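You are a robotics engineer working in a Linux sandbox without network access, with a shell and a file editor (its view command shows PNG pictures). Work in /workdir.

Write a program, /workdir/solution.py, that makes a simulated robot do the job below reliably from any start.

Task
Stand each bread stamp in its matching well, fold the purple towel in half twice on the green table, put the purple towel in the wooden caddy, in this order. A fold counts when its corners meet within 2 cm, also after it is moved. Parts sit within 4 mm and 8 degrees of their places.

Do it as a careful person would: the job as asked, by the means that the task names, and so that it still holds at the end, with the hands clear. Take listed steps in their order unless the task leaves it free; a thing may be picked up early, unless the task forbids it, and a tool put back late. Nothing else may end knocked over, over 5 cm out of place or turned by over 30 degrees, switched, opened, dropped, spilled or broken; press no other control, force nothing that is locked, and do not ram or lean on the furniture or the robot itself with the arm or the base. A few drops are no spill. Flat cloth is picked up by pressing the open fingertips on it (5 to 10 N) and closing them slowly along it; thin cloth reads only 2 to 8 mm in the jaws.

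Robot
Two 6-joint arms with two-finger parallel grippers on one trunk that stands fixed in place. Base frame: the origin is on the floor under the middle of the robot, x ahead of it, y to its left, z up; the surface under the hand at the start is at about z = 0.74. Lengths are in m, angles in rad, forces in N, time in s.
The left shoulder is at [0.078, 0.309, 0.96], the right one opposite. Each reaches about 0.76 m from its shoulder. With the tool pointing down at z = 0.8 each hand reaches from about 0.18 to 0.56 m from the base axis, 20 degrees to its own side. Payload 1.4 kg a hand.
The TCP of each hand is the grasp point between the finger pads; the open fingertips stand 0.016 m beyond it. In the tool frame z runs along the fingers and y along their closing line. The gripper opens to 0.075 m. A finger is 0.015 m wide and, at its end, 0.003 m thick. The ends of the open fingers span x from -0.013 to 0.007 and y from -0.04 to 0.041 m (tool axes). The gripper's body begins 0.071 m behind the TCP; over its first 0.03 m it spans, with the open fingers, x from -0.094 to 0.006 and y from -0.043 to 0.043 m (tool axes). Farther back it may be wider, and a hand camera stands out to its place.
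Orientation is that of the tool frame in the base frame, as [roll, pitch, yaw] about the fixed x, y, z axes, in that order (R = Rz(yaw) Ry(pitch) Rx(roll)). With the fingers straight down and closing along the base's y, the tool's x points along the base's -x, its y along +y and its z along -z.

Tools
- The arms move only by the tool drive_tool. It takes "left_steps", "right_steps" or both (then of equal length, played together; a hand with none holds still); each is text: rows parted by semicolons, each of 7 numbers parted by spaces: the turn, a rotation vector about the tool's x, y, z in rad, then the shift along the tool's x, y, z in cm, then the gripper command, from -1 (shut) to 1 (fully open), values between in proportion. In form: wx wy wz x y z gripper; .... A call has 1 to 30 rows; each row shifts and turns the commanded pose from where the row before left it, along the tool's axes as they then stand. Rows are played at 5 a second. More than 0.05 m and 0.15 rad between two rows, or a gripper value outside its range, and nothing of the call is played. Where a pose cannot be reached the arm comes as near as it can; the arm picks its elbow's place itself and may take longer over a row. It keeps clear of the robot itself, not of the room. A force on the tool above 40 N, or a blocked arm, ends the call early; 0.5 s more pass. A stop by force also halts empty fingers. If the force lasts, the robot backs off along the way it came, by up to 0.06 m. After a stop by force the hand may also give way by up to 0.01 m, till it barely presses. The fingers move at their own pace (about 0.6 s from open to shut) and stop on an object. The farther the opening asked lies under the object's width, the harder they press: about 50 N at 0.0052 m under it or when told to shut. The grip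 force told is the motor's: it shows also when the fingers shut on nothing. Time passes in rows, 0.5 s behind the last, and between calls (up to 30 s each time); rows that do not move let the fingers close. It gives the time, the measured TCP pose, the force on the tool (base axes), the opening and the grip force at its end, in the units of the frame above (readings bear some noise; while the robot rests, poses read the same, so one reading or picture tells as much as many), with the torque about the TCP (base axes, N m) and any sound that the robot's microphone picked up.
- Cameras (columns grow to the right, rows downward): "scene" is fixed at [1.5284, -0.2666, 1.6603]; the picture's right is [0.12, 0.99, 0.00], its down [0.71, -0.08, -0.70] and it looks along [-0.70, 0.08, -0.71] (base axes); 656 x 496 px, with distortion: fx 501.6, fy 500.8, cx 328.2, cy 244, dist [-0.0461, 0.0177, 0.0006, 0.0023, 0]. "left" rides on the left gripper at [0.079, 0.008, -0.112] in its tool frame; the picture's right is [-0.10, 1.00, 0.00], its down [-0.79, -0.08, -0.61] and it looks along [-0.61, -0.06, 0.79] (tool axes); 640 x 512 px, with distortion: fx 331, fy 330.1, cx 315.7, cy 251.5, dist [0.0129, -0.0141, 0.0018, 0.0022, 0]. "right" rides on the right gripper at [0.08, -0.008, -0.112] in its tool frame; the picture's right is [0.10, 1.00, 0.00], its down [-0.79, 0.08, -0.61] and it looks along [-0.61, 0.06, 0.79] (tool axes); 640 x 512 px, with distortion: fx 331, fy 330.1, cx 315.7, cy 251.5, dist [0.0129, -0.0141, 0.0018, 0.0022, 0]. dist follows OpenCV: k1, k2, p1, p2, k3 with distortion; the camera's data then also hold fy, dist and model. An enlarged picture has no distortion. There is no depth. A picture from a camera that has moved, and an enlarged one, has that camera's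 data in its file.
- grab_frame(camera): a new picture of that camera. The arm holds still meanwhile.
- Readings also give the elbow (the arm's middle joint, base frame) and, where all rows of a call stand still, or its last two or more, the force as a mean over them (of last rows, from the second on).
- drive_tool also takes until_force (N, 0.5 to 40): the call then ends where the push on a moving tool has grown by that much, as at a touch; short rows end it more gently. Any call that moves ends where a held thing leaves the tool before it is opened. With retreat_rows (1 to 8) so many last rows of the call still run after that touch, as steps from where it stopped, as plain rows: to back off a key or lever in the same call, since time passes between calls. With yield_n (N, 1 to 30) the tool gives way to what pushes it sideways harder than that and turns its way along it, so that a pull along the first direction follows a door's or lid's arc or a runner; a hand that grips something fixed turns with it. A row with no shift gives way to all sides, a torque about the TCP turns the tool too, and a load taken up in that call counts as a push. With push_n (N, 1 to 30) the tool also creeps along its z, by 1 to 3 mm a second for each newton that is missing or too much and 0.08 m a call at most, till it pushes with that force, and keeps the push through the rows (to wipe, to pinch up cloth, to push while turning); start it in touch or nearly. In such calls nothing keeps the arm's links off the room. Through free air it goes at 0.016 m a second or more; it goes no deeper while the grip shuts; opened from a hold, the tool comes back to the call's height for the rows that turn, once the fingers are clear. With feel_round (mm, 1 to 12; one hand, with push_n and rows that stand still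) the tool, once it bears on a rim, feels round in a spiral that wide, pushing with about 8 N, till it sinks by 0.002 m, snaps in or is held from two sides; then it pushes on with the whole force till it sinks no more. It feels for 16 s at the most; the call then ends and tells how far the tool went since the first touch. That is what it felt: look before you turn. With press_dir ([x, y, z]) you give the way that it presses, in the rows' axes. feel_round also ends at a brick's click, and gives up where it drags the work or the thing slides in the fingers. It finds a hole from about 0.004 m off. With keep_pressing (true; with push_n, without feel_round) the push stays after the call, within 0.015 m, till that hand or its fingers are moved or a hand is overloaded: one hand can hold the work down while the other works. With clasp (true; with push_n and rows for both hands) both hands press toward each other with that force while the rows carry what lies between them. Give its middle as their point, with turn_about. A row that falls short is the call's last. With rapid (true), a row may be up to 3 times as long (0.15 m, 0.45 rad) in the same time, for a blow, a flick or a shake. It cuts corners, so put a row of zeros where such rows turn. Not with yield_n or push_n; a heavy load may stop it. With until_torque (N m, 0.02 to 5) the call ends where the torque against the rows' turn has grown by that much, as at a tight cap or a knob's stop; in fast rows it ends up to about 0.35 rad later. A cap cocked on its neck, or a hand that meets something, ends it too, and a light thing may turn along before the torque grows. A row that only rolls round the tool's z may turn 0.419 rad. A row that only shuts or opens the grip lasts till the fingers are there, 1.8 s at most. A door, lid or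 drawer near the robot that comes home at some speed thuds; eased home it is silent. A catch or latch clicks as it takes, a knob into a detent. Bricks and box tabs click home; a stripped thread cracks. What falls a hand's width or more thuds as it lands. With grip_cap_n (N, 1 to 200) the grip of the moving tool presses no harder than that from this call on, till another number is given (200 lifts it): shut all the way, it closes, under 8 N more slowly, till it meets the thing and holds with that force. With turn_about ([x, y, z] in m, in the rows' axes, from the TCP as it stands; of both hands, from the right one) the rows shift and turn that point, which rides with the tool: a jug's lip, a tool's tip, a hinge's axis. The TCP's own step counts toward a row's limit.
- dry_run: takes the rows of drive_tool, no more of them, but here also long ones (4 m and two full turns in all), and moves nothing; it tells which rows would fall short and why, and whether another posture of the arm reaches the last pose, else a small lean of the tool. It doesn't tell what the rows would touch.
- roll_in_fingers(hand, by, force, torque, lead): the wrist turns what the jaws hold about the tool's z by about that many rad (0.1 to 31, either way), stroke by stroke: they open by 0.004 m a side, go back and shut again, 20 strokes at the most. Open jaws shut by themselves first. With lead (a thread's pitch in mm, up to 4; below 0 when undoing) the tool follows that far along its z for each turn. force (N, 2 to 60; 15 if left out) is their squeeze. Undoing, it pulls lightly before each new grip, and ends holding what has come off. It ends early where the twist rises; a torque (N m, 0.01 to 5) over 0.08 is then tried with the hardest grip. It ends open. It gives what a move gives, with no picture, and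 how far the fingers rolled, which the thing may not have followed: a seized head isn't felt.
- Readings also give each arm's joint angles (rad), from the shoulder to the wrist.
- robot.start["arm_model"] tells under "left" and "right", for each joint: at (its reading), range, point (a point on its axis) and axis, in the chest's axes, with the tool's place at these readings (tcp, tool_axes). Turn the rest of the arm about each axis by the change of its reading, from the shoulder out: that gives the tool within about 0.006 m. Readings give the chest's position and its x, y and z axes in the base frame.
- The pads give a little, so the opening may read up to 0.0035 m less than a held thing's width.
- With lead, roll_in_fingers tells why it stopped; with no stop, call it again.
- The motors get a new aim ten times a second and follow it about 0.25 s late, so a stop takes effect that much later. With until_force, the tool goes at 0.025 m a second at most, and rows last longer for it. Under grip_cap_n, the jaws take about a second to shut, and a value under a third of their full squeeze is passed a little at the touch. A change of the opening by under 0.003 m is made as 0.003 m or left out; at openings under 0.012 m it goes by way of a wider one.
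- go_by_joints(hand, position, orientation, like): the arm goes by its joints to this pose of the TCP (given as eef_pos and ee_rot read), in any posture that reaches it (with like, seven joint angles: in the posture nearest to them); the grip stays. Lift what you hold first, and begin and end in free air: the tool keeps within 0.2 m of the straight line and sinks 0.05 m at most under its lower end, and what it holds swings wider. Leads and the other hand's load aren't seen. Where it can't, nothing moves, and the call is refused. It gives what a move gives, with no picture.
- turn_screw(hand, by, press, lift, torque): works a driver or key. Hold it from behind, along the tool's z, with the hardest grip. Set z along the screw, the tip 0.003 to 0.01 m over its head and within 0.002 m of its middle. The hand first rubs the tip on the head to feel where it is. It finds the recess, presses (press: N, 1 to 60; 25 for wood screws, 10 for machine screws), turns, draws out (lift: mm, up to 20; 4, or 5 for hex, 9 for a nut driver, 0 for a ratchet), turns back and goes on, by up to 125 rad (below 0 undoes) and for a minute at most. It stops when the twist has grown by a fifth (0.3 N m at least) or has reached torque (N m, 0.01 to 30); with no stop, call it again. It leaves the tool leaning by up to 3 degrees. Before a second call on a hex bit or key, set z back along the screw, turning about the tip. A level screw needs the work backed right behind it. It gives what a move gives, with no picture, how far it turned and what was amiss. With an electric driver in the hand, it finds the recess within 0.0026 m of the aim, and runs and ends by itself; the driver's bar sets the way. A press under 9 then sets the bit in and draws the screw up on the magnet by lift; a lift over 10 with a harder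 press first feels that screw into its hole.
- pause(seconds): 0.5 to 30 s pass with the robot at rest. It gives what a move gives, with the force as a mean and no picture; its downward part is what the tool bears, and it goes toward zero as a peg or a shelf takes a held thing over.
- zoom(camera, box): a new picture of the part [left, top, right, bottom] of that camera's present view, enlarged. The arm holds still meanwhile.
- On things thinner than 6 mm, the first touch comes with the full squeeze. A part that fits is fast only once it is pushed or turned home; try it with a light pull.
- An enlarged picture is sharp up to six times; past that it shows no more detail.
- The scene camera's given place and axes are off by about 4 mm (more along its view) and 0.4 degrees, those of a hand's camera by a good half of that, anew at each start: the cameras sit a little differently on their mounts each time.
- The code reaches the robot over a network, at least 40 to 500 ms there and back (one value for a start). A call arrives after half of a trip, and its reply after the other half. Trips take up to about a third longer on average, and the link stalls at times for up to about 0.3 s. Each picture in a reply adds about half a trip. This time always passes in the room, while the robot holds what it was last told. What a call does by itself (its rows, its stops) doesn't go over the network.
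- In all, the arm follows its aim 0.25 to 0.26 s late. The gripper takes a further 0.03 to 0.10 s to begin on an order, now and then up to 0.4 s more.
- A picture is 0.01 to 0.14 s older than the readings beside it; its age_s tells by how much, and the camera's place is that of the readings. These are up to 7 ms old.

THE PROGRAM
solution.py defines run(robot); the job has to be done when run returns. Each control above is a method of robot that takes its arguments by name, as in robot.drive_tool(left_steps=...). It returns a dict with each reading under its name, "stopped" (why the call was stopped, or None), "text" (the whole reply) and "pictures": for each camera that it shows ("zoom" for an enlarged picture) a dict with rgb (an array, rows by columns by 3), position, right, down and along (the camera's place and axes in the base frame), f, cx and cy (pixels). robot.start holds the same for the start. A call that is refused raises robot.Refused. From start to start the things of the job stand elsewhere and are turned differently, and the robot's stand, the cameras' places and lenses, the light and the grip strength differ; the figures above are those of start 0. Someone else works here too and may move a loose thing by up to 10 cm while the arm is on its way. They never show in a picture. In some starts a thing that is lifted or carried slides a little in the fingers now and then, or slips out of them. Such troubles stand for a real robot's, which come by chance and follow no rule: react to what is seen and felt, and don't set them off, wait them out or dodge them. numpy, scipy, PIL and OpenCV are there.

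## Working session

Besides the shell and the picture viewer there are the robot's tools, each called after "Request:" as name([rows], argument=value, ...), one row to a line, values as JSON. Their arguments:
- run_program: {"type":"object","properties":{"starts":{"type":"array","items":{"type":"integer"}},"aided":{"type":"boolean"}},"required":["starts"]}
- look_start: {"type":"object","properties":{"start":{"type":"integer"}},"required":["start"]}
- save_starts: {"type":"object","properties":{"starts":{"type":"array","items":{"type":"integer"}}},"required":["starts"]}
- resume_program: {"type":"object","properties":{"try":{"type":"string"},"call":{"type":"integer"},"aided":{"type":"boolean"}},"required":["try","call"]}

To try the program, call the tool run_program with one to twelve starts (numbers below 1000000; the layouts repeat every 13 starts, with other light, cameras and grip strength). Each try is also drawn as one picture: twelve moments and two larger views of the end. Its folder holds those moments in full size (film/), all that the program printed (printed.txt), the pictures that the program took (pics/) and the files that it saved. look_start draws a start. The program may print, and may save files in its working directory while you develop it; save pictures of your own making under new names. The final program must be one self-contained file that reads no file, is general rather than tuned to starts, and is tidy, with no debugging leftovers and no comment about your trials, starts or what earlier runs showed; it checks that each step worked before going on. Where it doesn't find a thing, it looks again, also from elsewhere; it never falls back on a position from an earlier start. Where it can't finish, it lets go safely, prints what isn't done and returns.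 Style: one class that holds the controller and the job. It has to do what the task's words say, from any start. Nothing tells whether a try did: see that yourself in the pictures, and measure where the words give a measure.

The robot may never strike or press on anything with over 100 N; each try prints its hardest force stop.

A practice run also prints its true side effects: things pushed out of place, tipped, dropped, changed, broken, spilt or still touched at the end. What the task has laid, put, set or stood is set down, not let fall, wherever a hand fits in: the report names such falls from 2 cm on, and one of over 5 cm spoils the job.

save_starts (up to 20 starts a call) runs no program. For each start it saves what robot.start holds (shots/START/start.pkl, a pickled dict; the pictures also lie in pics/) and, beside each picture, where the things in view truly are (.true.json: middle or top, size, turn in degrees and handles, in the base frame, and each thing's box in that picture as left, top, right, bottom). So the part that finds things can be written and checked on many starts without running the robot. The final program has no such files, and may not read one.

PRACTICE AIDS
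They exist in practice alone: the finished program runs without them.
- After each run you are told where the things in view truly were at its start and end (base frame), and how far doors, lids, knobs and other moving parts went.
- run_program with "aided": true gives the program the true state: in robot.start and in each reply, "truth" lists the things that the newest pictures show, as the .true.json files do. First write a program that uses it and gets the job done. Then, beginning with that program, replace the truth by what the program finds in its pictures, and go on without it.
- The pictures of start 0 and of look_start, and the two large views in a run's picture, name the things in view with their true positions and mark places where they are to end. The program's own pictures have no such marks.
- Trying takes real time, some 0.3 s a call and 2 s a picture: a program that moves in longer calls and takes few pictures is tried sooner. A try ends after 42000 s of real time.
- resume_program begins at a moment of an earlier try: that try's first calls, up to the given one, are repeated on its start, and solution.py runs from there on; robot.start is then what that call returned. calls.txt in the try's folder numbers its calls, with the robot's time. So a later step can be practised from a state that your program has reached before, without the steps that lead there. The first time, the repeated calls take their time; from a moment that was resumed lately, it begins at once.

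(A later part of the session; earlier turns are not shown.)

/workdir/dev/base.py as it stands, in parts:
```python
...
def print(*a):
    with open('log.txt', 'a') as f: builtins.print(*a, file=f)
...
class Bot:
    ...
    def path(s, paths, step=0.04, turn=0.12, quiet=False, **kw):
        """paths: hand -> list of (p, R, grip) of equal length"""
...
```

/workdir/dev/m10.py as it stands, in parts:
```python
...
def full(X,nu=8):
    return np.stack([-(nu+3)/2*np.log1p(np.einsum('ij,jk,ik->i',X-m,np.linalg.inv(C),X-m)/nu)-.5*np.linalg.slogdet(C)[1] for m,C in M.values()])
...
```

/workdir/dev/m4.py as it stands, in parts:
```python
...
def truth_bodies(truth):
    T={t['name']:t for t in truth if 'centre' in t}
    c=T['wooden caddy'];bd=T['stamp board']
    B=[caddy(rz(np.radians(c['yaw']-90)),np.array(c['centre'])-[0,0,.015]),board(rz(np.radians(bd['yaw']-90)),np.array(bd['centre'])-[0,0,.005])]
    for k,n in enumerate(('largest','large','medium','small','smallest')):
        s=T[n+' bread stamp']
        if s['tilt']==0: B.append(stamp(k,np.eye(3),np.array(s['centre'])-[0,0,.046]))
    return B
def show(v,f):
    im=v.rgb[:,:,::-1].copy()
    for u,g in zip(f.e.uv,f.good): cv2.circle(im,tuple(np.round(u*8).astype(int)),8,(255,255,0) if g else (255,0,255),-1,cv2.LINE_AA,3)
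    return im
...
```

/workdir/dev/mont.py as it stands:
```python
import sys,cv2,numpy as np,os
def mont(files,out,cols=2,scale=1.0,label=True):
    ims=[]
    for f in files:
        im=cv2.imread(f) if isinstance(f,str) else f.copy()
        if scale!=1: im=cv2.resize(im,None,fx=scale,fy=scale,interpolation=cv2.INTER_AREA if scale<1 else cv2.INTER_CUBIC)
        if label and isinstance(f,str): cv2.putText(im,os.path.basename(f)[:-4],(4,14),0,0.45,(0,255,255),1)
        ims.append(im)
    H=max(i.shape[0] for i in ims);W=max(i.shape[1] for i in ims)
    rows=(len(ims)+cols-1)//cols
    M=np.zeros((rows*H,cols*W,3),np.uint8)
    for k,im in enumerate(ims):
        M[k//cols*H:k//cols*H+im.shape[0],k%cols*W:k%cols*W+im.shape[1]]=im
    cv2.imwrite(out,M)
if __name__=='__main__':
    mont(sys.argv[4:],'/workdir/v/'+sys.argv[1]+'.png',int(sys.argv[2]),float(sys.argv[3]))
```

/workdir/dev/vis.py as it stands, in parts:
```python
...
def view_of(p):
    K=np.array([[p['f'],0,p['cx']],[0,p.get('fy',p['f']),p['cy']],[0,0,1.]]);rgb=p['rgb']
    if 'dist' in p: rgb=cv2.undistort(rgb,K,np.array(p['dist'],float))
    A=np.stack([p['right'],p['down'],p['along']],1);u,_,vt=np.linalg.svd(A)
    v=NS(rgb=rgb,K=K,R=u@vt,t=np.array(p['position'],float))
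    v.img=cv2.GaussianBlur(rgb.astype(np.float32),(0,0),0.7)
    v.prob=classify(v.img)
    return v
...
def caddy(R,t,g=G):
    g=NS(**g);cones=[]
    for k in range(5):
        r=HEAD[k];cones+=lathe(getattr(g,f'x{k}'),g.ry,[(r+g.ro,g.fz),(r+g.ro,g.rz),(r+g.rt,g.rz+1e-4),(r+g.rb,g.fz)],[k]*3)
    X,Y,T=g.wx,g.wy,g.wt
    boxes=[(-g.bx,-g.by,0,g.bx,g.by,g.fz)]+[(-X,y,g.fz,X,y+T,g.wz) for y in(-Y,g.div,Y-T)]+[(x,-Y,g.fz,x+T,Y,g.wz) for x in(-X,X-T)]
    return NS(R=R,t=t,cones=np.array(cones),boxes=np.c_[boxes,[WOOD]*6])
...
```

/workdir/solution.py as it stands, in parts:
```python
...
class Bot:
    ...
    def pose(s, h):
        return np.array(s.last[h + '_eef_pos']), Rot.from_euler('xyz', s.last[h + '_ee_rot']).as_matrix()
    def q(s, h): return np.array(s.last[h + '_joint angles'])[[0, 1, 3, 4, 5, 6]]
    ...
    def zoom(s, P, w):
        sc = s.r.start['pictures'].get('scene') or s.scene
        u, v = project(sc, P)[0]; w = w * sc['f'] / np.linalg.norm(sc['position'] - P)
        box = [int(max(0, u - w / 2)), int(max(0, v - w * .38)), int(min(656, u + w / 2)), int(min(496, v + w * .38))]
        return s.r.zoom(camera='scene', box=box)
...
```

```bash
mkdir -p /workdir/src; cd /workdir/src; cat > a_head.py <<'EOF'
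"""Stands five bread stamps in their wells, folds a towel twice and lays it in the caddy.

Things are found by fitting their known shapes to the pictures. The caddy also serves as the
target against which the scene camera and the joints of both arms are calibrated.
Lengths are in m and angles in rad, in the base frame unless a comment says otherwise.
"""
from itertools import permutations, product
from types import SimpleNamespace as Record

import cv2
import numpy as np
from scipy.optimize import least_squares
from scipy.spatial.transform import Rotation

X, Y, Z = np.eye(3)
TABLE_Z = 0.74

LEFT, RIGHT = "left", "right"
SIDE = {LEFT: 1, RIGHT: -1}
JOINT_RANGE = np.array([[-2.58, 3.01], [-1.53, 2.05], [0.04, 3.05], [-1.53, 1.53], [0.04, 3.1], [-2.05, 2.05]])
UPPER_ARM, FOREARM = 0.264, np.array([0.245, 0, 0.06])
WRIST_TO_TCP = np.array([0.044, 0, 0.1663])
FINGERTIP = np.array([-0.003, 0, 0.016])
FULL_OPENING = 0.075

# The five stamps and their wells go by their colours, from the largest to the smallest.
RED, YELLOW, WHITE, GREEN, BLUE, WOOD, TABLE, BOARD, GREY, PURPLE = range(10)
STAMP_NAMES = ("largest", "large", "medium", "small", "smallest")
HEAD_RADIUS = np.array([0.027, 0.0235, 0.02, 0.017, 0.014])
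WELLS = np.array([[x, 0.101, 0.008] for x in (-0.1034, -0.0388, 0.0188, 0.0704, 0.1165)])
TOWEL_WIDTH, TOWEL_LENGTH = 0.317, 0.46

# Each colour as a chain of regressions on g = log(green), r = log(red) - g and b = log(blue) - g:
# mean and spread of g; mean, slope on g and spread of r; mean, slopes on g and r, spread of b.
COLOURS = np.float32([
    [3.48, 0.45, 1.30, -0.25, 0.15, -0.37, 0.08, -0.09, 0.12],
    [4.52, 0.45, 0.42, -0.28, 0.07, -1.43, -0.38, -1.64, 0.19],
    [4.89, 0.33, 0.11, -0.16, 0.05, -0.18, 0.00, -1.04, 0.05],
    [4.24, 0.45, -0.67, -0.19, 0.19, -0.85, 0.05, 0.16, 0.12],
    [3.81, 0.45, -0.37, -0.12, 0.17, 0.34, -0.07, -0.52, 0.08],
    [4.71, 0.40, 0.38, -0.33, 0.07, -0.67, -0.10, -1.12, 0.17],
    [5.02, 0.35, -0.25, 0.20, 0.08, -0.23, 0.15, 0.00, 0.07],
    [5.12, 0.22, 0.15, -0.22, 0.04, -0.37, 0.10, -1.57, 0.05],
    [3.65, 0.42, 0.06, 0.01, 0.07, -0.13, 0.05, -0.06, 0.09],
    [4.55, 0.45, 0.44, -0.35, 0.11, 0.40, -0.10, 0.59, 0.08]])


class Trouble(Exception):
    """A step did not go as planned."""


# ---------------------------------------------------------------- geometry and kinematics

def turn(vector):
    return cv2.Rodrigues(np.asarray(vector, float))[0]


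def turn_between(start, end):
    """The rotation vector, in the axes of start, that leads to end."""
    return Rotation.from_matrix(start.T @ end).as_rotvec()


def unit(vector):
    return vector / np.linalg.norm(vector, axis=-1, keepdims=True)


def heading(vector):
    return np.arctan2(vector[1], vector[0])


def level(angle):
    return np.array([np.cos(angle), np.sin(angle), 0])


def tool_axes(azimuth, tilt, roll=0.0):
    """Fingers down, then tilted to point toward the azimuth, then rolled about themselves."""
    return turn(azimuth * Z) @ turn(-tilt * Y) @ np.diag([-1.0, 1, -1]) @ turn(roll * Z)


def shoulder(hand):
    return np.array([0.06, 0.3 * SIDE[hand], 0.96])


def pose_of(hand, q):
    """The position and axes of the TCP at these joint angles."""
    side = SIDE[hand]
    axes = turn(-side * q[0] * Z)
    position = shoulder(hand) + axes @ (0.02 * X)
    for angle, link in ((q[1], UPPER_ARM * Z), (q[2] - np.pi / 2, FOREARM), (q[3], 0.074 * X)):
        axes = axes @ turn(angle * Y)
        position = position + axes @ link
    axes = axes @ turn(side * (q[4] - np.pi / 2) * Z) @ turn(-side * q[5] * X) @ turn(np.pi / 2 * Y)
    return position + axes @ WRIST_TO_TCP, axes


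def joints_of(hand, position, axes):
    """The joint angles for a pose, and the room they leave to their limits (below 0: out of reach)."""
    wrist = position - axes @ WRIST_TO_TCP - shoulder(hand)
    azimuth = heading(wrist)
    local = turn(-azimuth * Z) @ axes
    lean = np.arcsin(np.clip(local[1, 2], -1, 1))
    pitch = (np.arctan2(-local[2, 2], local[0, 2]) + np.pi / 2) % (2 * np.pi) - np.pi / 2
    rest = (turn(pitch * Y) @ turn(lean * Z)).T @ local
    out = np.hypot(*wrist[:2]) - 0.02 - 0.074 * np.cos(pitch)
    up = wrist[2] + 0.074 * np.sin(pitch)
    span, fore = np.hypot(out, up), np.linalg.norm(FOREARM)
    bend = np.arccos(np.clip((span ** 2 - UPPER_ARM ** 2 - fore ** 2) / (2 * UPPER_ARM * fore), -1, 1))
    lift = np.arctan2(out, up) - np.arctan2(fore * np.sin(bend), UPPER_ARM + fore * np.cos(bend))
    elbow = bend + np.arctan2(FOREARM[2], FOREARM[0])
    side = SIDE[hand]
    q = np.array([-side * azimuth, lift, elbow, pitch - lift - elbow + np.pi / 2, np.pi / 2 + side * lean,
                  -side * np.arctan2(rest[2, 1], rest[1, 1])])
    return q, min(10 * (UPPER_ARM + fore - span), *(q - JOINT_RANGE[:, 0]), *(JOINT_RANGE[:, 1] - q))


# ---------------------------------------------------------------- shapes
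# A body has axes R and an origin t. It consists of cones (x, y, r0, z0, r1, z1, colour) around
# its z and of boxes (two corners, colour). Colour -1 marks a surface of no definite colour.

def lathe(x, y, profile, colours):
    return [(x, y, *profile[i], *profile[i + 1], colour) for i, colour in enumerate(colours)]


def caddy_body(axes, origin):
    cones = []
    for kind, ((x, y, floor), r) in enumerate(zip(WELLS, HEAD_RADIUS)):
        ring = [(r + 0.0043, floor), (r + 0.0043, 0.0246), (r + 0.003, 0.0247), (r + 0.0005, floor)]
        cones += lathe(x, y, ring, [kind] * 3)
    x, y, wall, floor, top = 0.1448, 0.14, 0.0065, 0.008, 0.0288
    boxes = [(-x, -y, 0, x, y, floor, WOOD)]
    boxes += [(-x, at, floor, x, at + wall, top, WOOD) for at in (-y, 0.062, y - wall)]
    boxes += [(at, -y, floor, at + wall, y, top, WOOD) for at in (-x, x - wall)]
    return Record(R=axes, t=origin, cones=np.array(cones), boxes=np.array(boxes))


def board_body(axes, origin):
    return Record(R=axes, t=origin, cones=np.zeros((0, 7)), boxes=np.array([[-0.16, -0.04, 0, 0.16, 0.04, 0.01, BOARD]]))


def stamp_body(kind, axes, origin):
    r = HEAD_RADIUS[kind]
    profile = [(0, 0), (r - 0.002, 0.0001), (r - 0.002, 0.0099), (r, 0.01), (r, 0.0183), (r, 0.0256), (r, 0.0262),
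               (0.0086, 0.036), (0.0132, 0.0697), (0.0124, 0.0864), (0.0067, 0.092), (0, 0.0921)]
    cones = lathe(0, 0, profile, [-1, -1, -1, WOOD, kind] + [WOOD] * 6)
    return Record(R=axes, t=origin, cones=np.array(cones), boxes=np.zeros((0, 7)), kind=kind)


def placed(body, points):
    return points @ body.R.T + body.t


# ---------------------------------------------------------------- pictures

def make_view(picture):
    """An undistorted picture with its camera (K, R, t) and each pixel's chance of each colour."""
    matrix = np.array([[picture["f"], 0, picture["cx"]], [0, picture.get("fy", picture["f"]), picture["cy"]], [0, 0, 1]])
    rgb = picture["rgb"]
    if picture.get("dist") is not None:
        rgb = cv2.undistort(rgb, matrix, np.array(picture["dist"], float))
    image = cv2.GaussianBlur(rgb.astype(np.float32), (0, 0), 0.7)
    red, green, blue = cv2.split(np.log(image + 6))
    chance = []
    for g0, g_spread, r0, r_on_g, r_spread, b0, b_on_g, b_on_r, b_spread in COLOURS:
        g, r, b = green - g0, red - green - r0, blue - green - b0
        miss = (g / g_spread) ** 2 + ((r - r_on_g * g) / r_spread) ** 2 + ((b - b_on_g * g - b_on_r * r) / b_spread) ** 2
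        chance.append((1 + miss / 8) ** -4.5 / (g_spread * r_spread * b_spread) ** 0.7)
    axes = Rotation.from_matrix(np.stack([picture[name] for name in ("right", "down", "along")], 1)).as_matrix()
    return Record(image=image, chance=np.array(chance) / sum(chance), K=matrix, R=axes, t=np.array(picture["position"], float))


def project(view, points):
    seen = (points - view.t) @ view.R @ view.K.T
    return seen[..., :2] / np.maximum(seen[..., 2:], 1e-3)


def rays(view, pixels):
    return np.concatenate([pixels, np.ones_like(pixels[..., :1])], -1) @ np.linalg.inv(view.K).T @ view.R.T


def on_level(view, pixels, height):
    ray = rays(view, pixels)
    return view.t + ray * (height - view.t[2]) / np.minimum(ray[..., 2:], -1e-6)


def chance_at(view, colour, pixels):
    """The chance of a colour at these pixels; 0 outside the picture."""
    height, width = view.image.shape[:2]
    x, y = np.moveaxis(np.rint(pixels).astype(int), -1, 0)
    return view.chance[colour, y.clip(0, height - 1), x.clip(0, width - 1)] * ((x >= 0) & (x < width) & (y >= 0) & (y < height))


def cast(view, pixels, bodies):
    """Depth, colour and body index (-1: the table) of what these pixels should show."""
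    ray = rays(view, pixels)
    depth = (TABLE_Z - view.t[2]) / np.minimum(ray[:, 2], -1e-6)
    colour, owner = np.full(len(ray), TABLE), np.full(len(ray), -1)
    for index, body in enumerate(bodies):
        eye, way = (view.t - body.t) @ body.R, ray @ body.R + 1e-12
        wx, wy, wz = way.T[:, :, None]
        x, y, r0, z0, r1, z1, colours = body.cones.T
        slope = (r1 - r0) / (z1 - z0)
        dx, dy, radius = eye[0] - x, eye[1] - y, r0 + slope * (eye[2] - z0)
        a, b = wx ** 2 + wy ** 2 - (slope * wz) ** 2, dx * wx + dy * wy - radius * slope * wz
        root = b * b - a * (dx ** 2 + dy ** 2 - radius ** 2)
        hits = (np.array([-1, 1])[:, None, None] * np.sqrt(abs(root)) - b) / a
        part = (eye[2] + hits * wz - z0) / (z1 - z0)
        hits = np.where((root > 0) & (part >= 0) & (part <= 1) & (hits > 0), hits, np.inf).min(0)
        low, high = (body.boxes[:, :3] - eye) / way[:, None], (body.boxes[:, 3:6] - eye) / way[:, None]
        enter, leave = np.minimum(low, high).max(2), np.maximum(low, high).min(2)
        hits = np.hstack([hits, np.where((enter < leave) & (enter > 0), enter, np.inf)])
        nearer = hits.min(1) < depth
        depth[nearer], owner[nearer] = hits.min(1)[nearer], index
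        colour[nearer] = np.r_[colours, body.boxes[:, 6]][hits.argmin(1)[nearer]]
    return depth, colour, owner


def outline(view, body):
    """Points on a body's rims, level edges and silhouette, and their tangents, in its own frame."""
    eye = (view.t - body.t) @ body.R
    gap = 4 * max(np.linalg.norm(eye), 0.15) / view.K[0, 0]
    points, tangents, lines = [], [], []
    for x, y, r0, z0, r1, z1, _ in body.cones:
        middle = np.array([x, y, 0])
        for radius, z in [(r0, z0), (r1, z1)] if z1 < z0 else [(r0, z0)]:
            angles = np.linspace(0, 2 * np.pi, int(2 * np.pi * radius / gap), endpoint=False)
            around = np.c_[np.cos(angles), np.sin(angles), 0 * angles]
            points.append(middle + radius * around + z * Z)
            tangents.append(np.cross(Z, around))
        grazing = (r0 + (r1 - r0) * (eye[2] - z0) / (z1 - z0)) / np.hypot(eye[0] - x, eye[1] - y)
        if abs(grazing) < 1 and abs(z1 - z0) > 0.002:
            for angle in heading(eye - middle) + np.array([1, -1]) * np.arccos(grazing):
                lines.append((middle + r0 * level(angle) + z0 * Z, middle + r1 * level(angle) + z1 * Z))
    for x0, y0, z0, x1, y1, z1, _ in body.boxes:
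        for z in (z0, z1):
            corners = np.array([[x0, y0, z], [x1, y0, z], [x1, y1, z], [x0, y1, z]])
            lines += zip(corners, np.roll(corners, 1, 0))
    for start, end in lines:
        count = max(1, int(np.linalg.norm(end - start) / gap))
        points.append(start + (np.arange(count)[:, None] + 0.5) / count * (end - start))
        tangents.append(np.tile(unit(end - start), (count, 1)))
    return np.vstack(points), np.vstack(tangents)


def expected_edges(view, body, others):
    """The outline points that should show as a change from one colour to another."""
    points, tangents = outline(view, body)
    pixels = project(view, placed(body, points))
    normals = unit((project(view, placed(body, points + 1e-4 * tangents)) - pixels) @ [[0, 1], [-1, 0]] + 1e-12)
    distance = (placed(body, points) - view.t) @ view.R[:, 2]
    keep = (pixels > 4).all(1) & (pixels < np.array(view.image.shape[1::-1]) - 5).all(1) & (distance > 0.02)
    points, pixels, normals, distance = points[keep], pixels[keep], normals[keep], distance[keep]
    probes = np.vstack([pixels + step * normals for step in (-2, -0.15, 0.15, 2)])
    depth, colour, owner = (found.reshape(4, -1) for found in cast(view, probes, [body, *others]))
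    unhidden = depth[1:3].min(0) > distance - 0.002 - 0.004 * (depth[1:3].max(0) > distance + 0.004)
    keep = (colour[1] != colour[2]) & (colour[0] == colour[1]) & (colour[2] == colour[3]) & (colour.min(0) >= 0)
    keep &= unhidden & (owner[1:3] == 0).any(0)
    return Record(view=view, points=points[keep], pixels=pixels[keep], normals=normals[keep],
                  before=colour[1][keep], after=colour[2][keep])


def match_edges(edges, reach):
    """Where, within reach pixels along its normal, each expected edge is seen, and how surely."""
    view, steps = edges.view, np.arange(-reach - 3, reach + 3.01, 0.5)
    line = (edges.pixels[:, None] + steps[:, None] * edges.normals[:, None]).astype(np.float32)
    before, after = chance_at(view, edges.before[:, None], line), chance_at(view, edges.after[:, None], line)
    fit = np.sqrt(np.maximum(before[:, :-12], before[:, 2:-10]) * np.maximum(after[:, 12:], after[:, 10:-2]))
    shade = np.sqrt(cv2.remap(view.image, line, None, cv2.INTER_LINEAR, borderMode=cv2.BORDER_REPLICATE) + 4)
    change = shade[:, 7:-5] - shade[:, 5:-7]
    change = np.linalg.norm(change - 0.6 * change.mean(2, keepdims=True), axis=2)
    steps, rows, around = steps[6:-6], np.arange(len(line)), np.array([[-1], [0], [1]])
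    best = (fit * np.sqrt(change) * (1 - 0.3 * (steps / reach) ** 2)).argmax(1).clip(1, len(steps) - 2)
    for _ in range(2):
        best = (best + change[rows, best + around].argmax(0) - 1).clip(1, len(steps) - 2)
    low, peak, high = change[rows, best + around]
    offset = steps[best] + 0.5 * np.clip(0.5 * (low - high) / np.minimum(low - 2 * peak + high, -1e-6), -0.5, 0.5)
    edges.found = edges.pixels + offset[:, None] * edges.normals
    edges.weight = np.clip((fit[rows, best] - 0.15) / 0.4, 0, 1)
    return edges


def best_shift(view, body, reach, others=()):
    """The shift of the whole outline that suits the colours best, and its score from 0 to 1."""
    edges = expected_edges(view, body, others)
    if not len(edges.points):
        return np.zeros(2), 0.0
    some = slice(None, None, len(edges.points) // 200 + 1)
    steps = np.arange(-reach, reach + 1, 2)
    shifts = np.array(list(product(steps, steps)))[:, None]
    pixels, across = edges.pixels[some] + shifts, 3 * edges.normals[some]
    score = np.sqrt(chance_at(view, edges.before[some], pixels - across) * chance_at(view, edges.after[some], pixels + across)).mean(1)
    return shifts[score.argmax(), 0], score.max()


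def align(views, body, put, start, spread, reaches, others=()):
    """Fits the values with which put() places a body or a camera so that the body's edges lie as seen."""
    values = start = np.array(start, float)
    for reach in reaches:
        put(values)
        edges = [expected_edges(view, body, others) for view in views]
        edges = [match_edges(one, reach) for one in edges if len(one.points) > 3]
        if not edges:
            return Record(values=values, count=0, share=0.0, certainty=np.zeros((len(start), len(start))))
        weight, scale = np.concatenate([one.weight for one in edges]), max(0.5, reach / 4)

        def misses(trial):
            put(trial)
            return np.concatenate([((project(e.view, placed(body, e.points)) - e.found) * e.normals).sum(1) for e in edges])

        def residuals(trial):
            miss = misses(trial)
            return np.r_[weight * np.sign(miss) * scale * np.sqrt(np.log1p((miss / scale) ** 2)), (trial - start) / spread]

        solution = least_squares(residuals, values, x_scale=0.01, max_nfev=15)
        values = solution.x
    good = (weight > 0.5) & (abs(misses(values)) < 1.2)
    return Record(values=values, count=good.sum(), share=good.mean(), certainty=solution.jac.T @ solution.jac)


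def align_camera(view, body, reach, spread=(0.1, 0.02), others=()):
    """Moves a view's camera to where it sees the body as the picture does."""
    axes, origin = view.R, view.t

    def put(values):
        view.R, view.t = axes @ turn(values[:3]), origin + values[3:]

    shift = best_shift(view, body, reach, others)[0] / view.K[0, 0]
    return align([view], body, put, [shift[1], -shift[0], 0, 0, 0, 0], np.repeat(spread, 3), (14, 8, 4, 2), others)


def align_flat(views, body, reaches=(14, 8, 4, 2), others=()):
    """Slides and turns a body on the table to where the views show it."""
    axes, origin = body.R, body.t

    def put(values):
        body.R, body.t = turn(values[2] * Z) @ axes, origin + [values[0], values[1], 0]

    return align(views, body, put, np.zeros(3), np.array([0.05, 0.05, 0.3]), reaches, others)


def find_rectangle(view, colour, half, height):
    """Turn and place of the rectangle of this colour and half size that is best ringed by the table."""
    grid = np.stack(np.meshgrid(np.arange(0.1, 1.1, 0.01), np.arange(-0.8, 0.9, 0.01), [height], indexing="ij"), -1)[:, :, 0]
    inside, outside = (np.float32(chance_at(view, one, project(view, grid))) for one in (colour, TABLE))
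    cells = np.stack(np.meshgrid(*[np.arange(-26, 27) * 0.01] * 2, indexing="ij"), -1)
    best = []
    for angle in np.radians(np.arange(-90, 90, 4)):
        beyond = (abs(cells @ turn(angle * Z)[:2, :2]) - half).max(-1)
        masks = np.float32([beyond < 0, (beyond > 0.01) & (beyond < 0.03)])
        score = sum(cv2.filter2D(seen, -1, mask / mask.sum(), borderType=cv2.BORDER_CONSTANT) for seen, mask in zip((inside, outside), masks))
        best.append((score.max(), angle, score.argmax()))
    _, angle, index = max(best)
    return turn(angle * Z), np.append(grid.reshape(-1, 3)[index, :2], TABLE_Z)

EOF
cd ../dev; cat > n1.py <<'EOF'
import sys;sys.path.insert(0,'../src')
from a_head import *
import pickle,glob,time
from mont import mont
np.set_printoptions(precision=4, suppress=True, linewidth=170)
def sets(pat='007'):
    for f in sorted(glob.glob(f'../runs/{pat}_start*/log.pkl')):
        log,truth=pickle.load(open(f,'rb'))
        yield f.split('/')[2],[p for p in log if 'rgb' in p],truth
def find(pics):
    v=make_view(pics[0]);R,t=find_rectangle(v,WOOD,(.145,.14),.755)
    z=make_view(pics[3]);c=[]
    for k in range(4):
        b=caddy_body(R@turn(k*np.pi/2*Z),t);s,sc=best_shift(z,b,24)
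        b.t=on_level(z,project(z,t)+s,TABLE_Z);f=align_flat([z],b);c.append((f.count,k,b,f))
    _,k,b,f=max(c,key=lambda x:x[:2]);return z,b,f,c,t
if __name__=='__main__':
  for name,pics,truth in sets():
    t0=time.time();z,b,f,c,t=find(pics)
    T=[x for x in truth if x['name']=='wooden caddy' and 'centre' in x][0]
    t1=z.t;g=align_camera(z,b,4,(.007,.006))
    print(name,((t-T['centre'])[:2]*1000).round(),((b.t-T['centre'])[:2]*1000).round(1),'yaw %.1f'%(np.degrees(heading(b.R[:,0]))),T['yaw']-90,[x[0] for x in c],'%.2f %.2f'%(f.share,g.share),(g.values*1000).round(1),'%.1fs'%(time.time()-t0))
EOF
python n1.py
```

```text
007_start0 [ 4. -7.] [ 8.3 -7.2] yaw -1.0 -1.0 [np.int64(439), np.int64(142), np.int64(189), np.int64(143)] 0.81 0.94 [ 1.2  0.4 -0.1  7.3 -3.6  4.2] 0.8s
007_start10 [20. 10.] [-0.2 19.2] yaw -0.4 0.0 [np.int64(129), np.int64(433), np.int64(128), np.int64(207)] 0.82 0.93 [ 0.4 -4.5  1.5 -5.3  9.3 -4.8] 0.8s
007_start11 [ -0. -10.] [ 8.1 -3.5] yaw 0.3 0.0 [np.int64(369), np.int64(132), np.int64(129), np.int64(132)] 0.68 0.94 [ 3.  -1.4 -2.3 11.9 -5.7  5.5] 0.8s
007_start12 [ -0. -10.] [ 9.3 -7.1] yaw -0.0 0.0 [np.int64(427), np.int64(122), np.int64(177), np.int64(118)] 0.77 0.89 [ 5.   0.5 -2.2  6.9 -6.8 -0.5] 0.8s
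007_start19 [20.  0.] [17.8  1.5] yaw -0.4 0.0 [np.int64(238), np.int64(135), np.int64(137), np.int64(128)] 0.47 0.71 [ 4.9  9.6 -1.2 16.1 -2.6  0.8] 0.8s
007_start2 [ -0. -10.] [ 1.5 -7.1] yaw -0.4 0.0 [np.int64(524), np.int64(134), np.int64(267), np.int64(135)] 0.94 0.94 [ 2.4  6.1 -1.6  0.5 -8.9 -2.7] 0.8s
007_start3 [ -0. -30.] [  7.8 -28.3] yaw 0.7 0.0 [np.int64(344), np.int64(137), np.int64(135), np.int64(142)] 0.63 0.95 [  7.6   4.5  -5.9  13.7 -18.1   3. ] 0.8s
007_start4 [10.  0.] [-4.7  7. ] yaw 0.1 0.0 [np.int64(462), np.int64(133), np.int64(237), np.int64(135)] 0.89 0.87 [-3.1 -2.8  0.1 -5.   5.5  1.4] 0.8s
007_start5 [ 410. -250.] [ 427.9 -219.5] yaw 180.0 0.0 [np.int64(0), np.int64(0), np.int64(0), np.int64(0)] 0.00 0.00 [ 1.6 -3.2  0.   0.   0.   0. ] 0.4s
007_start6 [-20.   0.] [-22.1   4.1] yaw 0.2 0.0 [np.int64(275), np.int64(134), np.int64(129), np.int64(128)] 0.52 0.80 [ -5.5  -2.   -3.4 -12.3   1.2  -5.1] 0.8s
007_start7 [-1. -9.] [-5.5 11.5] yaw -1.2 -1.0 [np.int64(359), np.int64(131), np.int64(141), np.int64(132)] 0.68 0.84 [-4.1  3.4 -2.2 -9.3  1.2  0. ] 0.7s
007_start8 [-0. 10.] [0.4 9. ] yaw 0.1 0.0 [np.int64(514), np.int64(132), np.int64(267), np.int64(136)] 0.96 0.95 [-0.9 -4.3  1.9  1.5  5.4  2.6] 0.8s
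```

```bash
cd /workdir/dev; cat > n2.py <<'EOF'
from n1 import *
PAL=np.array([(0,0,255),(0,255,255),(255,255,255),(0,255,0),(255,80,0),(0,110,200),(150,190,100),(180,220,255),(90,90,90),(200,0,200)],np.float32)
def cmap(v): return np.einsum('khw,kc->hwc',v.chance,PAL).astype(np.uint8)
def bgr(v): return v.image[:,:,::-1].clip(0,255).astype(np.uint8).copy()
if __name__=='__main__':
  ims=[]
  for name,pics,truth in sets():
    out=[]
    for i in (3,6):
        v=make_view(pics[i]);l=np.log(v.image+6);m=v.chance[TABLE]>.5
        out.append(np.median(np.c_[l[m][:,0]-l[m][:,1],l[m][:,2]-l[m][:,1],l[m][:,1]],0).round(2))
    print(name,*out)
    if name.split('start')[1] in ('5','19'):
        for i in (3,6):
            v=make_view(pics[i]);ims+=[cv2.resize(x,(640,500)) for x in(bgr(v),cmap(v))]
  mont(ims,'../v/a.png',4,0.7)
EOF
python n2.py
```

```text
007_start0 [-0.28 -0.22  5.04] [-0.28 -0.22  5.07]
007_start10 [-0.22 -0.14  5.27] [-0.19 -0.19  5.3 ]
007_start11 [-0.25 -0.16  5.08] [-0.23 -0.15  5.17]
007_start12 [-0.44 -0.12  5.  ] [-0.33 -0.14  5.13]
007_start19 [-0.19 -0.18  5.06] [-0.25 -0.19  5.07]
007_start2 [-0.22 -0.27  5.14] [-0.18 -0.23  5.04]
007_start3 [-0.34 -0.25  4.98] [-0.25 -0.19  5.13]
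007_start4 [-0.33 -0.18  5.05] [-0.27 -0.19  5.05]
007_start5 [-0.37 -0.08  5.11] [-0.25 -0.18  5.2 ]
007_start6 [-0.3  -0.24  4.92] [-0.28 -0.21  4.98]
007_start7 [-0.28 -0.3   5.05] [-0.23 -0.24  5.  ]
007_start8 [-0.29 -0.14  5.05] [-0.24 -0.12  5.06]
```

View /workdir/v/a.png

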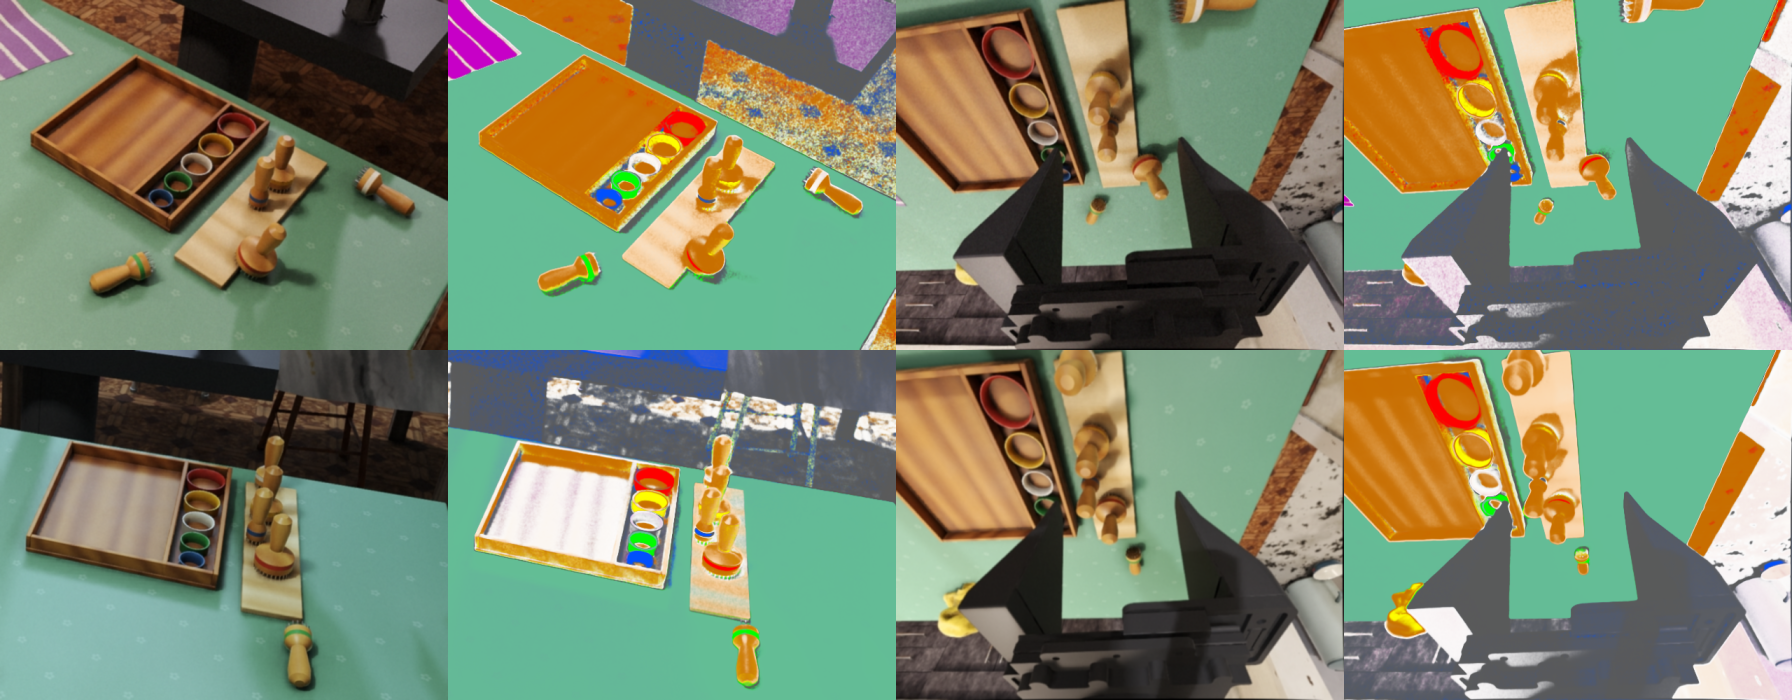

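```bash
cd /workdir/src; python - <<'EOF'
s=open('a_head.py').read()
old=s[s.index("    red, green, blue = cv2.split(np.log(image + 6))"):s.index("def project(")]
new='''    axes = Rotation.from_matrix(np.stack([picture[name] for name in ("right", "down", "along")], 1)).as_matrix()
    return Record(image=image, chance=colour_chances(image), K=matrix, R=axes, t=np.array(picture["position"], float))


def colour_chances(image):
    """How well each pixel suits each colour, from 0 to 1, after balancing the picture on the table's green."""
    red, green, blue = cv2.split(np.log(image + 6))
    tones = np.array([green, red - green, blue - green])
    table = (tones[0] > 4.3) & (tones[1] < -0.1) & (abs(tones[2] + 0.2) < 0.25)
    if table.mean() > 0.03:
        tones -= 0.7 * (np.median(tones[:, table], axis=1) - COLOURS[TABLE, [0, 2, 5]])[:, None, None]
    chance = []
    for g0, g_spread, r0, r_on_g, r_spread, b0, b_on_g, b_on_r, b_spread in COLOURS:
        g, r, b = tones[0] - g0, tones[1] - r0, tones[2] - b0
        miss = (g / g_spread) ** 2 + ((r - r_on_g * g) / r_spread) ** 2 + ((b - b_on_g * g - b_on_r * r) / b_spread) ** 2
        chance.append((1 + miss / 8) ** -4.5 / (g_spread * r_spread * b_spread) ** 0.7)
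    chance = np.array(chance) / sum(chance) * np.clip((image.max(2) - 8) / 20, 0, 1)
    chance[WOOD] += 0.3 * (chance[WHITE] + chance[BOARD] + chance[YELLOW])
    return chance


'''
s=s.replace(old,new)
s=s.replace("def find_rectangle(view, colour, half, height):\n    \"\"\"Turn and place of the rectangle of this colour and","def find_rectangle(view, colours, half, height):\n    \"\"\"Turn and place of the rectangle of these colours and")
s=s.replace("    inside, outside = (np.float32(chance_at(view, one, project(view, grid))) for one in (colour, TABLE))\n",
"    pixels = project(view, grid)\n    inside, outside = sum(chance_at(view, one, pixels) for one in colours).clip(0, 1), chance_at(view, TABLE, pixels)\n")
s=s.replace("[5.02, 0.35, -0.25, 0.20, 0.08, -0.23, 0.15, 0.00, 0.07]","[5.05, 0.35, -0.25, 0.20, 0.08, -0.21, 0.15, 0.00, 0.07]")
open('a_head.py','w').write(s)
EOF
cd ../dev; sed -i 's/find_rectangle(v,WOOD,/find_rectangle(v,(WOOD,WHITE),/; s/\[x\[0\] for x in c\]/[int(x[0]) for x in c]/' n1.py; python n1.py; cat > n3.py <<'EOF'
from n1 import *
import json
for s in range(20):
    st=pickle.load(open(f'../shots/{s}/start.pkl','rb'));v=make_view(st['pictures']['scene']);R,t=find_rectangle(v,(WOOD,WHITE),(.145,.14),.755)
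    T=[x for x in json.load(open(f'../shots/{s}/pics/000_scene.true.json'))['things'] if x['name']=='wooden caddy' and 'centre' in x][0]
    print(s,((t-T['centre'])[:2]*1000).round(),round(np.degrees(heading(R[:,0]))),end=' | ')
EOF
python n3.py
```

```text
007_start0 [ 4. -7.] [ 8.2 -7.2] yaw -1.0 -1.0 [439, 141, 191, 138] 0.81 0.94 [ 1.2  0.6 -0.1  7.2 -3.8  4.1] 0.9s
007_start10 [10. 10.] [-0.2 19.2] yaw -0.4 0.0 [130, 432, 129, 207] 0.82 0.93 [ 0.4 -4.5  1.6 -5.4  9.3 -4.7] 0.8s
007_start11 [ -0. -10.] [ 7.9 -3.5] yaw 0.2 0.0 [368, 131, 129, 132] 0.67 0.95 [ 3.1 -1.1 -1.6 11.3 -6.2  5.5] 0.8s
007_start12 [ -0. -10.] [ 9.3 -7.1] yaw -0.0 0.0 [468, 60, 196, 130] 0.84 0.93 [ 5.1  0.4 -2.   6.9 -6.8 -0.7] 0.8s
007_start19 [20.  0.] [17.8  1.5] yaw -0.4 0.0 [130, 251, 129, 135] 0.49 0.72 [ 5.   9.3 -0.9 16.1 -2.1  1.1] 0.7s
007_start2 [ -0. -10.] [ 1.5 -7.1] yaw -0.4 0.0 [525, 133, 267, 134] 0.94 0.94 [ 2.5  6.  -1.6  0.6 -8.8 -2.9] 0.8s
007_start3 [ -0. -30.] [  7.8 -28.2] yaw 0.6 0.0 [351, 141, 133, 145] 0.65 0.95 [  7.5   4.5  -5.8  13.6 -18.    3.2] 0.7s
007_start4 [10.  0.] [-4.7  7. ] yaw 0.1 0.0 [460, 133, 229, 136] 0.88 0.88 [-3.1 -3.   0.  -4.8  5.9  1.4] 0.7s
007_start5 [20. 10.] [ 7.1 15.9] yaw -0.1 0.0 [171, 290, 144, 151] 0.57 0.63 [ 4.1 -3.2  3.1  7.6  6.7  1.2] 0.7s
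007_start6 [-20.   0.] [-22.1   4. ] yaw 0.1 0.0 [134, 273, 139, 133] 0.51 0.81 [ -5.4  -1.9  -3.4 -12.2   1.   -5.3] 0.7s
007_start7 [9. 1.] [-5.6 11.5] yaw -1.2 -1.0 [358, 133, 141, 136] 0.68 0.84 [-4.1  3.3 -2.4 -9.1  1.3  0.1] 0.7s
007_start8 [-0. 10.] [0.4 8.9] yaw 0.1 0.0 [513, 132, 267, 136] 0.96 0.95 [-0.9 -4.2  1.9  1.4  5.4  2.6] 0.7s
0 [ 4. -7.] -2 | 1 [-20.  10.] -2 | 2 [ -0. -10.] -2 | 3 [ -0. -30.] -2 | 4 [10.  0.] -2 | 5 [20. 10.] -90 | 6 [-20.   0.] -90 | 7 [9. 1.] -6 | 8 [-0. 10.] -2 | 9 [ 30. -10.] -2 | 10 [10. 10.] -90 | 11 [ -0. -10.] -2 | 12 [ -0. -10.] -2 | 13 [14. -7.] -90 | 14 [ -0. -10.] -2 | 15 [-0.  0.] 2 | 16 [-0.  0.] -90 | 17 [ -0. -10.] -2 | 18 [20.  0.] -2 | 19 [20.  0.] -90 | 
```

```bash
cd /workdir/src; cat > b_job.py <<'EOF'

# ---------------------------------------------------------------- the controller and the job

class Job:
    def __init__(self, robot):
        self.robot, self.reading = robot, robot.start
        self.bias = {hand: np.zeros(6) for hand in SIDE}
        self.aim = {hand: self.read_pose(hand) for hand in SIDE}
        self.opening = {hand: min(self.width(hand), FULL_OPENING) for hand in SIDE}
        self.scene_fix = np.eye(3), np.zeros(3)
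        self.overview = self.caddy = None

    # ---- moving

    def read_pose(self, hand):
        return np.array(self.reading[hand + "_eef_pos"]), Rotation.from_euler("xyz", self.reading[hand + "_ee_rot"]).as_matrix()

    def width(self, hand):
        return self.reading[hand + "_width"]

    def calibrated(self, hand, pose):
        return pose_of(hand, joints_of(hand, *pose)[0] + self.bias[hand])

    def pose(self, hand):
        """Where the tool truly is."""
        return self.calibrated(hand, self.read_pose(hand))

    def goal(self, hand):
        """Where the tool was last told to be."""
        return self.calibrated(hand, self.aim[hand])

    def room(self, hand, position, axes):
        """The room to the limits of reach at a true pose; below 0 the pose can't be reached."""
        q, room = joints_of(hand, position, axes)
        return min(room, joints_of(hand, *pose_of(hand, q - self.bias[hand]))[1])

    def drive(self, plans, pace=0.045, **options):
        """Leads one hand or both along straight lines; returns why the robot stopped, or None.

        A plan is a list of (position, axes, opening, least rows). What is None or left out stays as it is.
        """
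        rows = {hand: [(*self.goal(hand), self.opening[hand])] for hand in plans}
        for stage in zip(*plans.values()):
            count, ends = 1, {}
            for hand, step in zip(plans, stage):
                start, step = rows[hand][-1], (*step, None, None, None)
                end = ends[hand] = [old if new is None else new for old, new in zip(start, step)]
                count = max(count, step[3] or 1, np.linalg.norm(end[0] - start[0]) / pace,
                            np.linalg.norm(turn_between(start[1], end[1])) / 0.14)
            count = int(np.ceil(count))
            for hand, (position, axes, opening) in ends.items():
                p, r, w = rows[hand][-1]
                rows[hand] += [(p + part * (position - p), r @ turn(part * turn_between(r, axes)), w + part * (opening - w))
                               for part in np.arange(1, count + 1) / count]
        aims = {}
        for hand in plans:
            if min(self.room(hand, position, axes) for position, axes, _ in rows[hand][1:]) < -0.02:
                raise Trouble(f"the {hand} hand can't reach that far")
            aims[hand] = [(*pose_of(hand, joints_of(hand, p, r)[0] - self.bias[hand]), w) for p, r, w in rows[hand][1:]]
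        return self.play(aims, **options)

    def play(self, aims, **options):
        """Sends rows, given as (position, axes, opening) in the terms of the robot's own readings."""
        for first in range(0, len(next(iter(aims.values()))), 30):
            steps = {}
            for hand, rows in aims.items():
                lines = []
                for position, axes, opening in rows[first:first + 30]:
                    old_position, old_axes = self.aim[hand]
                    row = *turn_between(old_axes, axes), *(100 * (position - old_position) @ old_axes), 2 * opening / FULL_OPENING - 1
                    lines.append(" ".join(f"{value:.5f}" for value in row))
                    self.aim[hand], self.opening[hand] = (position, axes), opening
                steps[hand + "_steps"] = ";".join(lines)
            self.reading = self.robot.drive_tool(**steps, **options)
            if self.reading["stopped"]:
                self.aim.update({hand: self.read_pose(hand) for hand in aims})
                return self.reading["stopped"]
        return None

    def swing(self, hand, start, end):
        """Poses that lead from one pose to another by even turns of the joints."""
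        first, last = joints_of(hand, *start)[0], joints_of(hand, *end)[0]
        count = int(abs(last - first).max() / 0.25) + 1
        return [pose_of(hand, first + (last - first) * step / count) for step in range(1, count + 1)]

    def travel(self, hand, position, axes, opening=None):
        self.drive({hand: [(*pose, opening) for pose in self.swing(hand, self.goal(hand), (position, axes))]})

    def rest_pose(self, hand):
        position = np.array([0.24, 0.42 * SIDE[hand], 1.06])
        return position, tool_axes(heading(position - shoulder(hand)), 0.3)

    def park(self, *hands):
        self.drive({hand: [(*self.rest_pose(hand), FULL_OPENING)] for hand in hands})

    # ---- looking

    def scene_view(self, point=None, width=None):
        """A picture from the scene camera: all of it, or enlarged to this width around a point."""
        if point is None:
            picture = self.robot.grab_frame(camera="scene")["pictures"]["scene"]
        else:
            size = np.array(self.overview.image.shape[1::-1])
            half = np.minimum(width * self.overview.K[0, 0] / np.linalg.norm(point - self.overview.t) / 2, size[0] / 2) * size / size[0]
            middle = np.clip(project(self.overview, point), half, size - half)
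            picture = self.robot.zoom(camera="scene", box=[int(value) for value in (*(middle - half), *(middle + half))])["pictures"]["zoom"]
        view = make_view(picture)
        view.R, view.t = self.scene_fix[0] @ view.R, view.t + self.scene_fix[1]
        if point is None:
            self.overview = view
        return view

    def hand_view(self, hand):
        view = make_view(self.robot.grab_frame(camera=hand)["pictures"][hand])
        position, axes = self.read_pose(hand)
        view.hand, view.joints = hand, joints_of(hand, position, axes)[0]
        view.mount = axes.T @ view.R, (view.t - position) @ axes
        view.R, view.t = self.hand_camera(view, self.bias[hand])
        return view

    @staticmethod
    def hand_camera(view, bias):
        position, axes = pose_of(view.hand, view.joints + bias)
        return axes @ view.mount[0], position + axes @ view.mount[1]

    def look_at(self, hand, point, distance, tilt=0.0, roll=0.0):
        """A hand's picture that has the point in the part that the fingers leave free."""
        for tilt, distance in product(np.arange(tilt, 1.2, 0.1), distance + np.arange(3) * 0.05):
            axes = tool_axes(heading(point - shoulder(hand)), tilt, roll)
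            position = point - axes @ (distance * np.array([-0.34, 0, 0.94]) + [0.079, 0, -0.112])
            if position[2] > TABLE_Z + 0.15 and self.room(hand, position, axes) > 0.08:
                self.travel(hand, position, axes, FULL_OPENING)
                return self.hand_view(hand)
        raise Trouble(f"the {hand} hand has no view of {point.round(2)}")

    # ---- calibration

    def find_caddy(self):
        """Finds the caddy with the scene camera; returns the enlarged view of it."""
        axes, origin = find_rectangle(self.scene_view(), (WOOD, WHITE), (0.145, 0.14), TABLE_Z + 0.015)
        view, fits = self.scene_view(origin, 0.62), []
        for quarter in range(4):
            caddy = caddy_body(axes @ turn(quarter * np.pi / 2 * Z), origin)
            caddy.t = on_level(view, project(view, origin) + best_shift(view, caddy, 24)[0], TABLE_Z)
            fits.append((align_flat([view], caddy).count, caddy))
        count, self.caddy = max(fits, key=lambda fit: fit[0])
        if count < 170:
            raise Trouble("the caddy was not found")
        return view

    def calibrate(self):
        """Finds the joints' offsets, the caddy's place and the scene camera's error, from views of the caddy."""
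        self.park(*SIDE)
        scene, sightings = self.find_caddy(), []
        for hand in (RIGHT, LEFT):
            for distance, tilt, roll in ((0.36, 0.0, 0.0), (0.3, 0.5, 0.8), (0.32, 0.4, -0.8)):
                view = self.look_at(hand, placed(self.caddy, 0.03 * Y), distance, tilt, roll)
                fit = align_camera(view, self.caddy, 50)
                if fit.share > 0.4 and fit.count > 120:
                    spread = np.linalg.inv(fit.certainty) + np.diag(np.repeat([0.003, 0.001], 3) ** 2)
                    sightings.append((view, np.linalg.cholesky(np.linalg.inv(spread)).T))
                    self.fit_bias(sightings, False)
            self.park(hand)
        if min(sum(view.hand == hand for view, _ in sightings) for hand in SIDE) < 2:
            raise Trouble("the hands' cameras don't see the caddy well")
        axes, origin = scene.R, scene.t
        self.fit_bias(sightings, True)
        align_camera(scene, self.caddy, 40, (0.01, 0.01))
        self.scene_fix = scene.R @ axes.T @ self.scene_fix[0], scene.t - origin + self.scene_fix[1]
        self.scene_view()

    def fit_bias(self, sightings, move_caddy):
        """Fits the joints' offsets, and a shift and turn of the caddy, to the cameras' sightings of it."""
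        middle = self.caddy.t

        def residuals(values):
            spin, shift = turn(values[14] * Z), np.array([*values[12:14], 0])
            misses = [values / np.r_[np.tile([0.012, 0.012, 0.012, 0.022, 0.022, 0.035], 2), 0.015, 0.015, 0.01]]
            for view, weight in sightings:
                axes, origin = self.hand_camera(view, values[:6] if view.hand == LEFT else values[6:12])
                misses.append(weight @ np.r_[turn_between(spin @ view.R, axes), origin - spin @ (view.t - middle) - middle - shift])
            return np.concatenate(misses)

        solution = least_squares(residuals, np.zeros(15), x_scale=0.01)
        self.fit_log = solution
        self.bias = {LEFT: solution.x[:6], RIGHT: solution.x[6:12]}
        if move_caddy:
            self.caddy.R, self.caddy.t = turn(solution.x[14] * Z) @ self.caddy.R, middle + [*solution.x[12:14], 0]

EOF
cat > dev_tail.py <<'EOF'

import builtins, os, pickle, time
np.set_printoptions(precision=4, suppress=True, linewidth=170)
def log(*a):
    with open('log.txt', 'a') as f: builtins.print(*a, file=f)
def things(r): return {t['name'] + ('_top' if 'top' in t else ''): t for t in r.get('truth', [])}
def start_no(): return int(os.getcwd().split('start')[-1].split('_')[0])
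class Spy:
    def __init__(s, robot): s.r = robot; s.start = robot.start; s.Refused = robot.Refused; s.truth = things(robot.start); s.n = 0; s.pics = []
    def __getattr__(s, name):
        def call(**kw):
            r = getattr(s.r, name)(**kw); s.n += 1; s.truth.update(things(r)); s.last = r
            x = [l for l in r['text'].split('\n') if not l.startswith(('left_', 'right_', 'chest', 'clock', 'left joints', 'right joints'))]
            if x and name == 'drive_tool': log('  TEXT', s.n, ' '.join(x)[:300])
            return r
        return call
class Dev(Job):
    def __init__(s, robot):
        super().__init__(Spy(robot))
    def show(s, *hands, tag=''):
        for h in hands:
            p, R = s.pose(h); g, G = s.goal(h)
            dq = joints_of(h, *s.read_pose(h))[0] - joints_of(h, *s.aim[h])[0]
            log(tag, '#%d' % s.robot.n, h[0], 't', s.reading['clock'], p, 'err', ((p - g) * 1000).round(1), np.degrees(G @ turn_between(G, R)).round(1), 'dq', (dq * 1000).round(), 'F', s.reading[h + '_force'], 'w', s.width(h), s.reading[h + '_grip_force'])
    def towel(s, tag=''):
        t = s.robot.truth['purple towel']
        C = np.array(t['own_corners']); D = np.linalg.norm(C[:, None] - C[None], axis=2)
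        log('TOWEL', tag, '#%d' % s.robot.n, C.round(3).tolist(), 'd01,02,03,12,13,23', (D[np.triu_indices(4, 1)] * 1000).round(), 'top', t['top_z'], 'open', t['lies_open'])
        return C
    def save(s, name='state.pkl'):
        pickle.dump({k: v for k, v in s.__dict__.items() if k not in ('robot', 'reading', 'fit_log') and not k.startswith('overview')} | dict(overview=Record(K=s.overview.K, R=s.overview.R, t=s.overview.t, image=np.zeros((*s.overview.image.shape[:2], 0)))), open('%03d_' % s.robot.n + name, 'wb'))
    def load(s, f):
        s.__dict__.update(pickle.load(open(f, 'rb')))
EOF
cat > build.sh <<'EOF'
#!/bin/sh
# build.sh experiment.py
cd /workdir/src; cat a_head.py b_job.py $(ls c_*.py 2>/dev/null) dev_tail.py "$1" > ../solution.py; python -c "import ast;ast.parse(open('../solution.py').read())"
EOF
chmod +x build.sh; cat > e1.py <<'EOF'
def run(robot):
    j = Dev(robot)
    j.calibrate()
    T = j.robot.truth['wooden caddy']
    log('bias', np.degrees(j.bias[LEFT]).round(1), np.degrees(j.bias[RIGHT]).round(1), 'caddy err', ((j.caddy.t - T['centre'])[:2] * 1000).round(1), np.degrees(heading(j.caddy.R[:, 0])).round(1), 'res', j.fit_log.fun[15:].round(1), 'fix', j.scene_fix[1], 'clock', j.reading['clock'])
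    j.save()
    for h, P in ((RIGHT, [0.5, -0.02 + j.caddy.t[1] - 0.17, 0]),):
      for tilt, roll in ((0.35, 0), (0.35, 1.2)):
        P = np.array(P, float); P[2] = TABLE_Z
        R = tool_axes(heading(P - shoulder(h)), tilt, roll)
        p = P - R @ [0.007, 0, 0.016]
        j.travel(h, p + 0.1 * Z, R, 0.0)
        for d in (0.01, 0.004, 0, -0.004, -0.01, -0.02, -0.03, -0.02, -0.01, 0, 0.01, 0.1):
            j.drive({h: [(p + d * Z, None, None, 2)]}); j.show(h, tag='%.3f tip %.4f' % (d, placed(Record(t=j.pose(h)[0], R=j.pose(h)[1]), np.array([0.007, 0, 0.016]))[2]))
EOF
./build.sh e1.py
```

```text
(no output)
```

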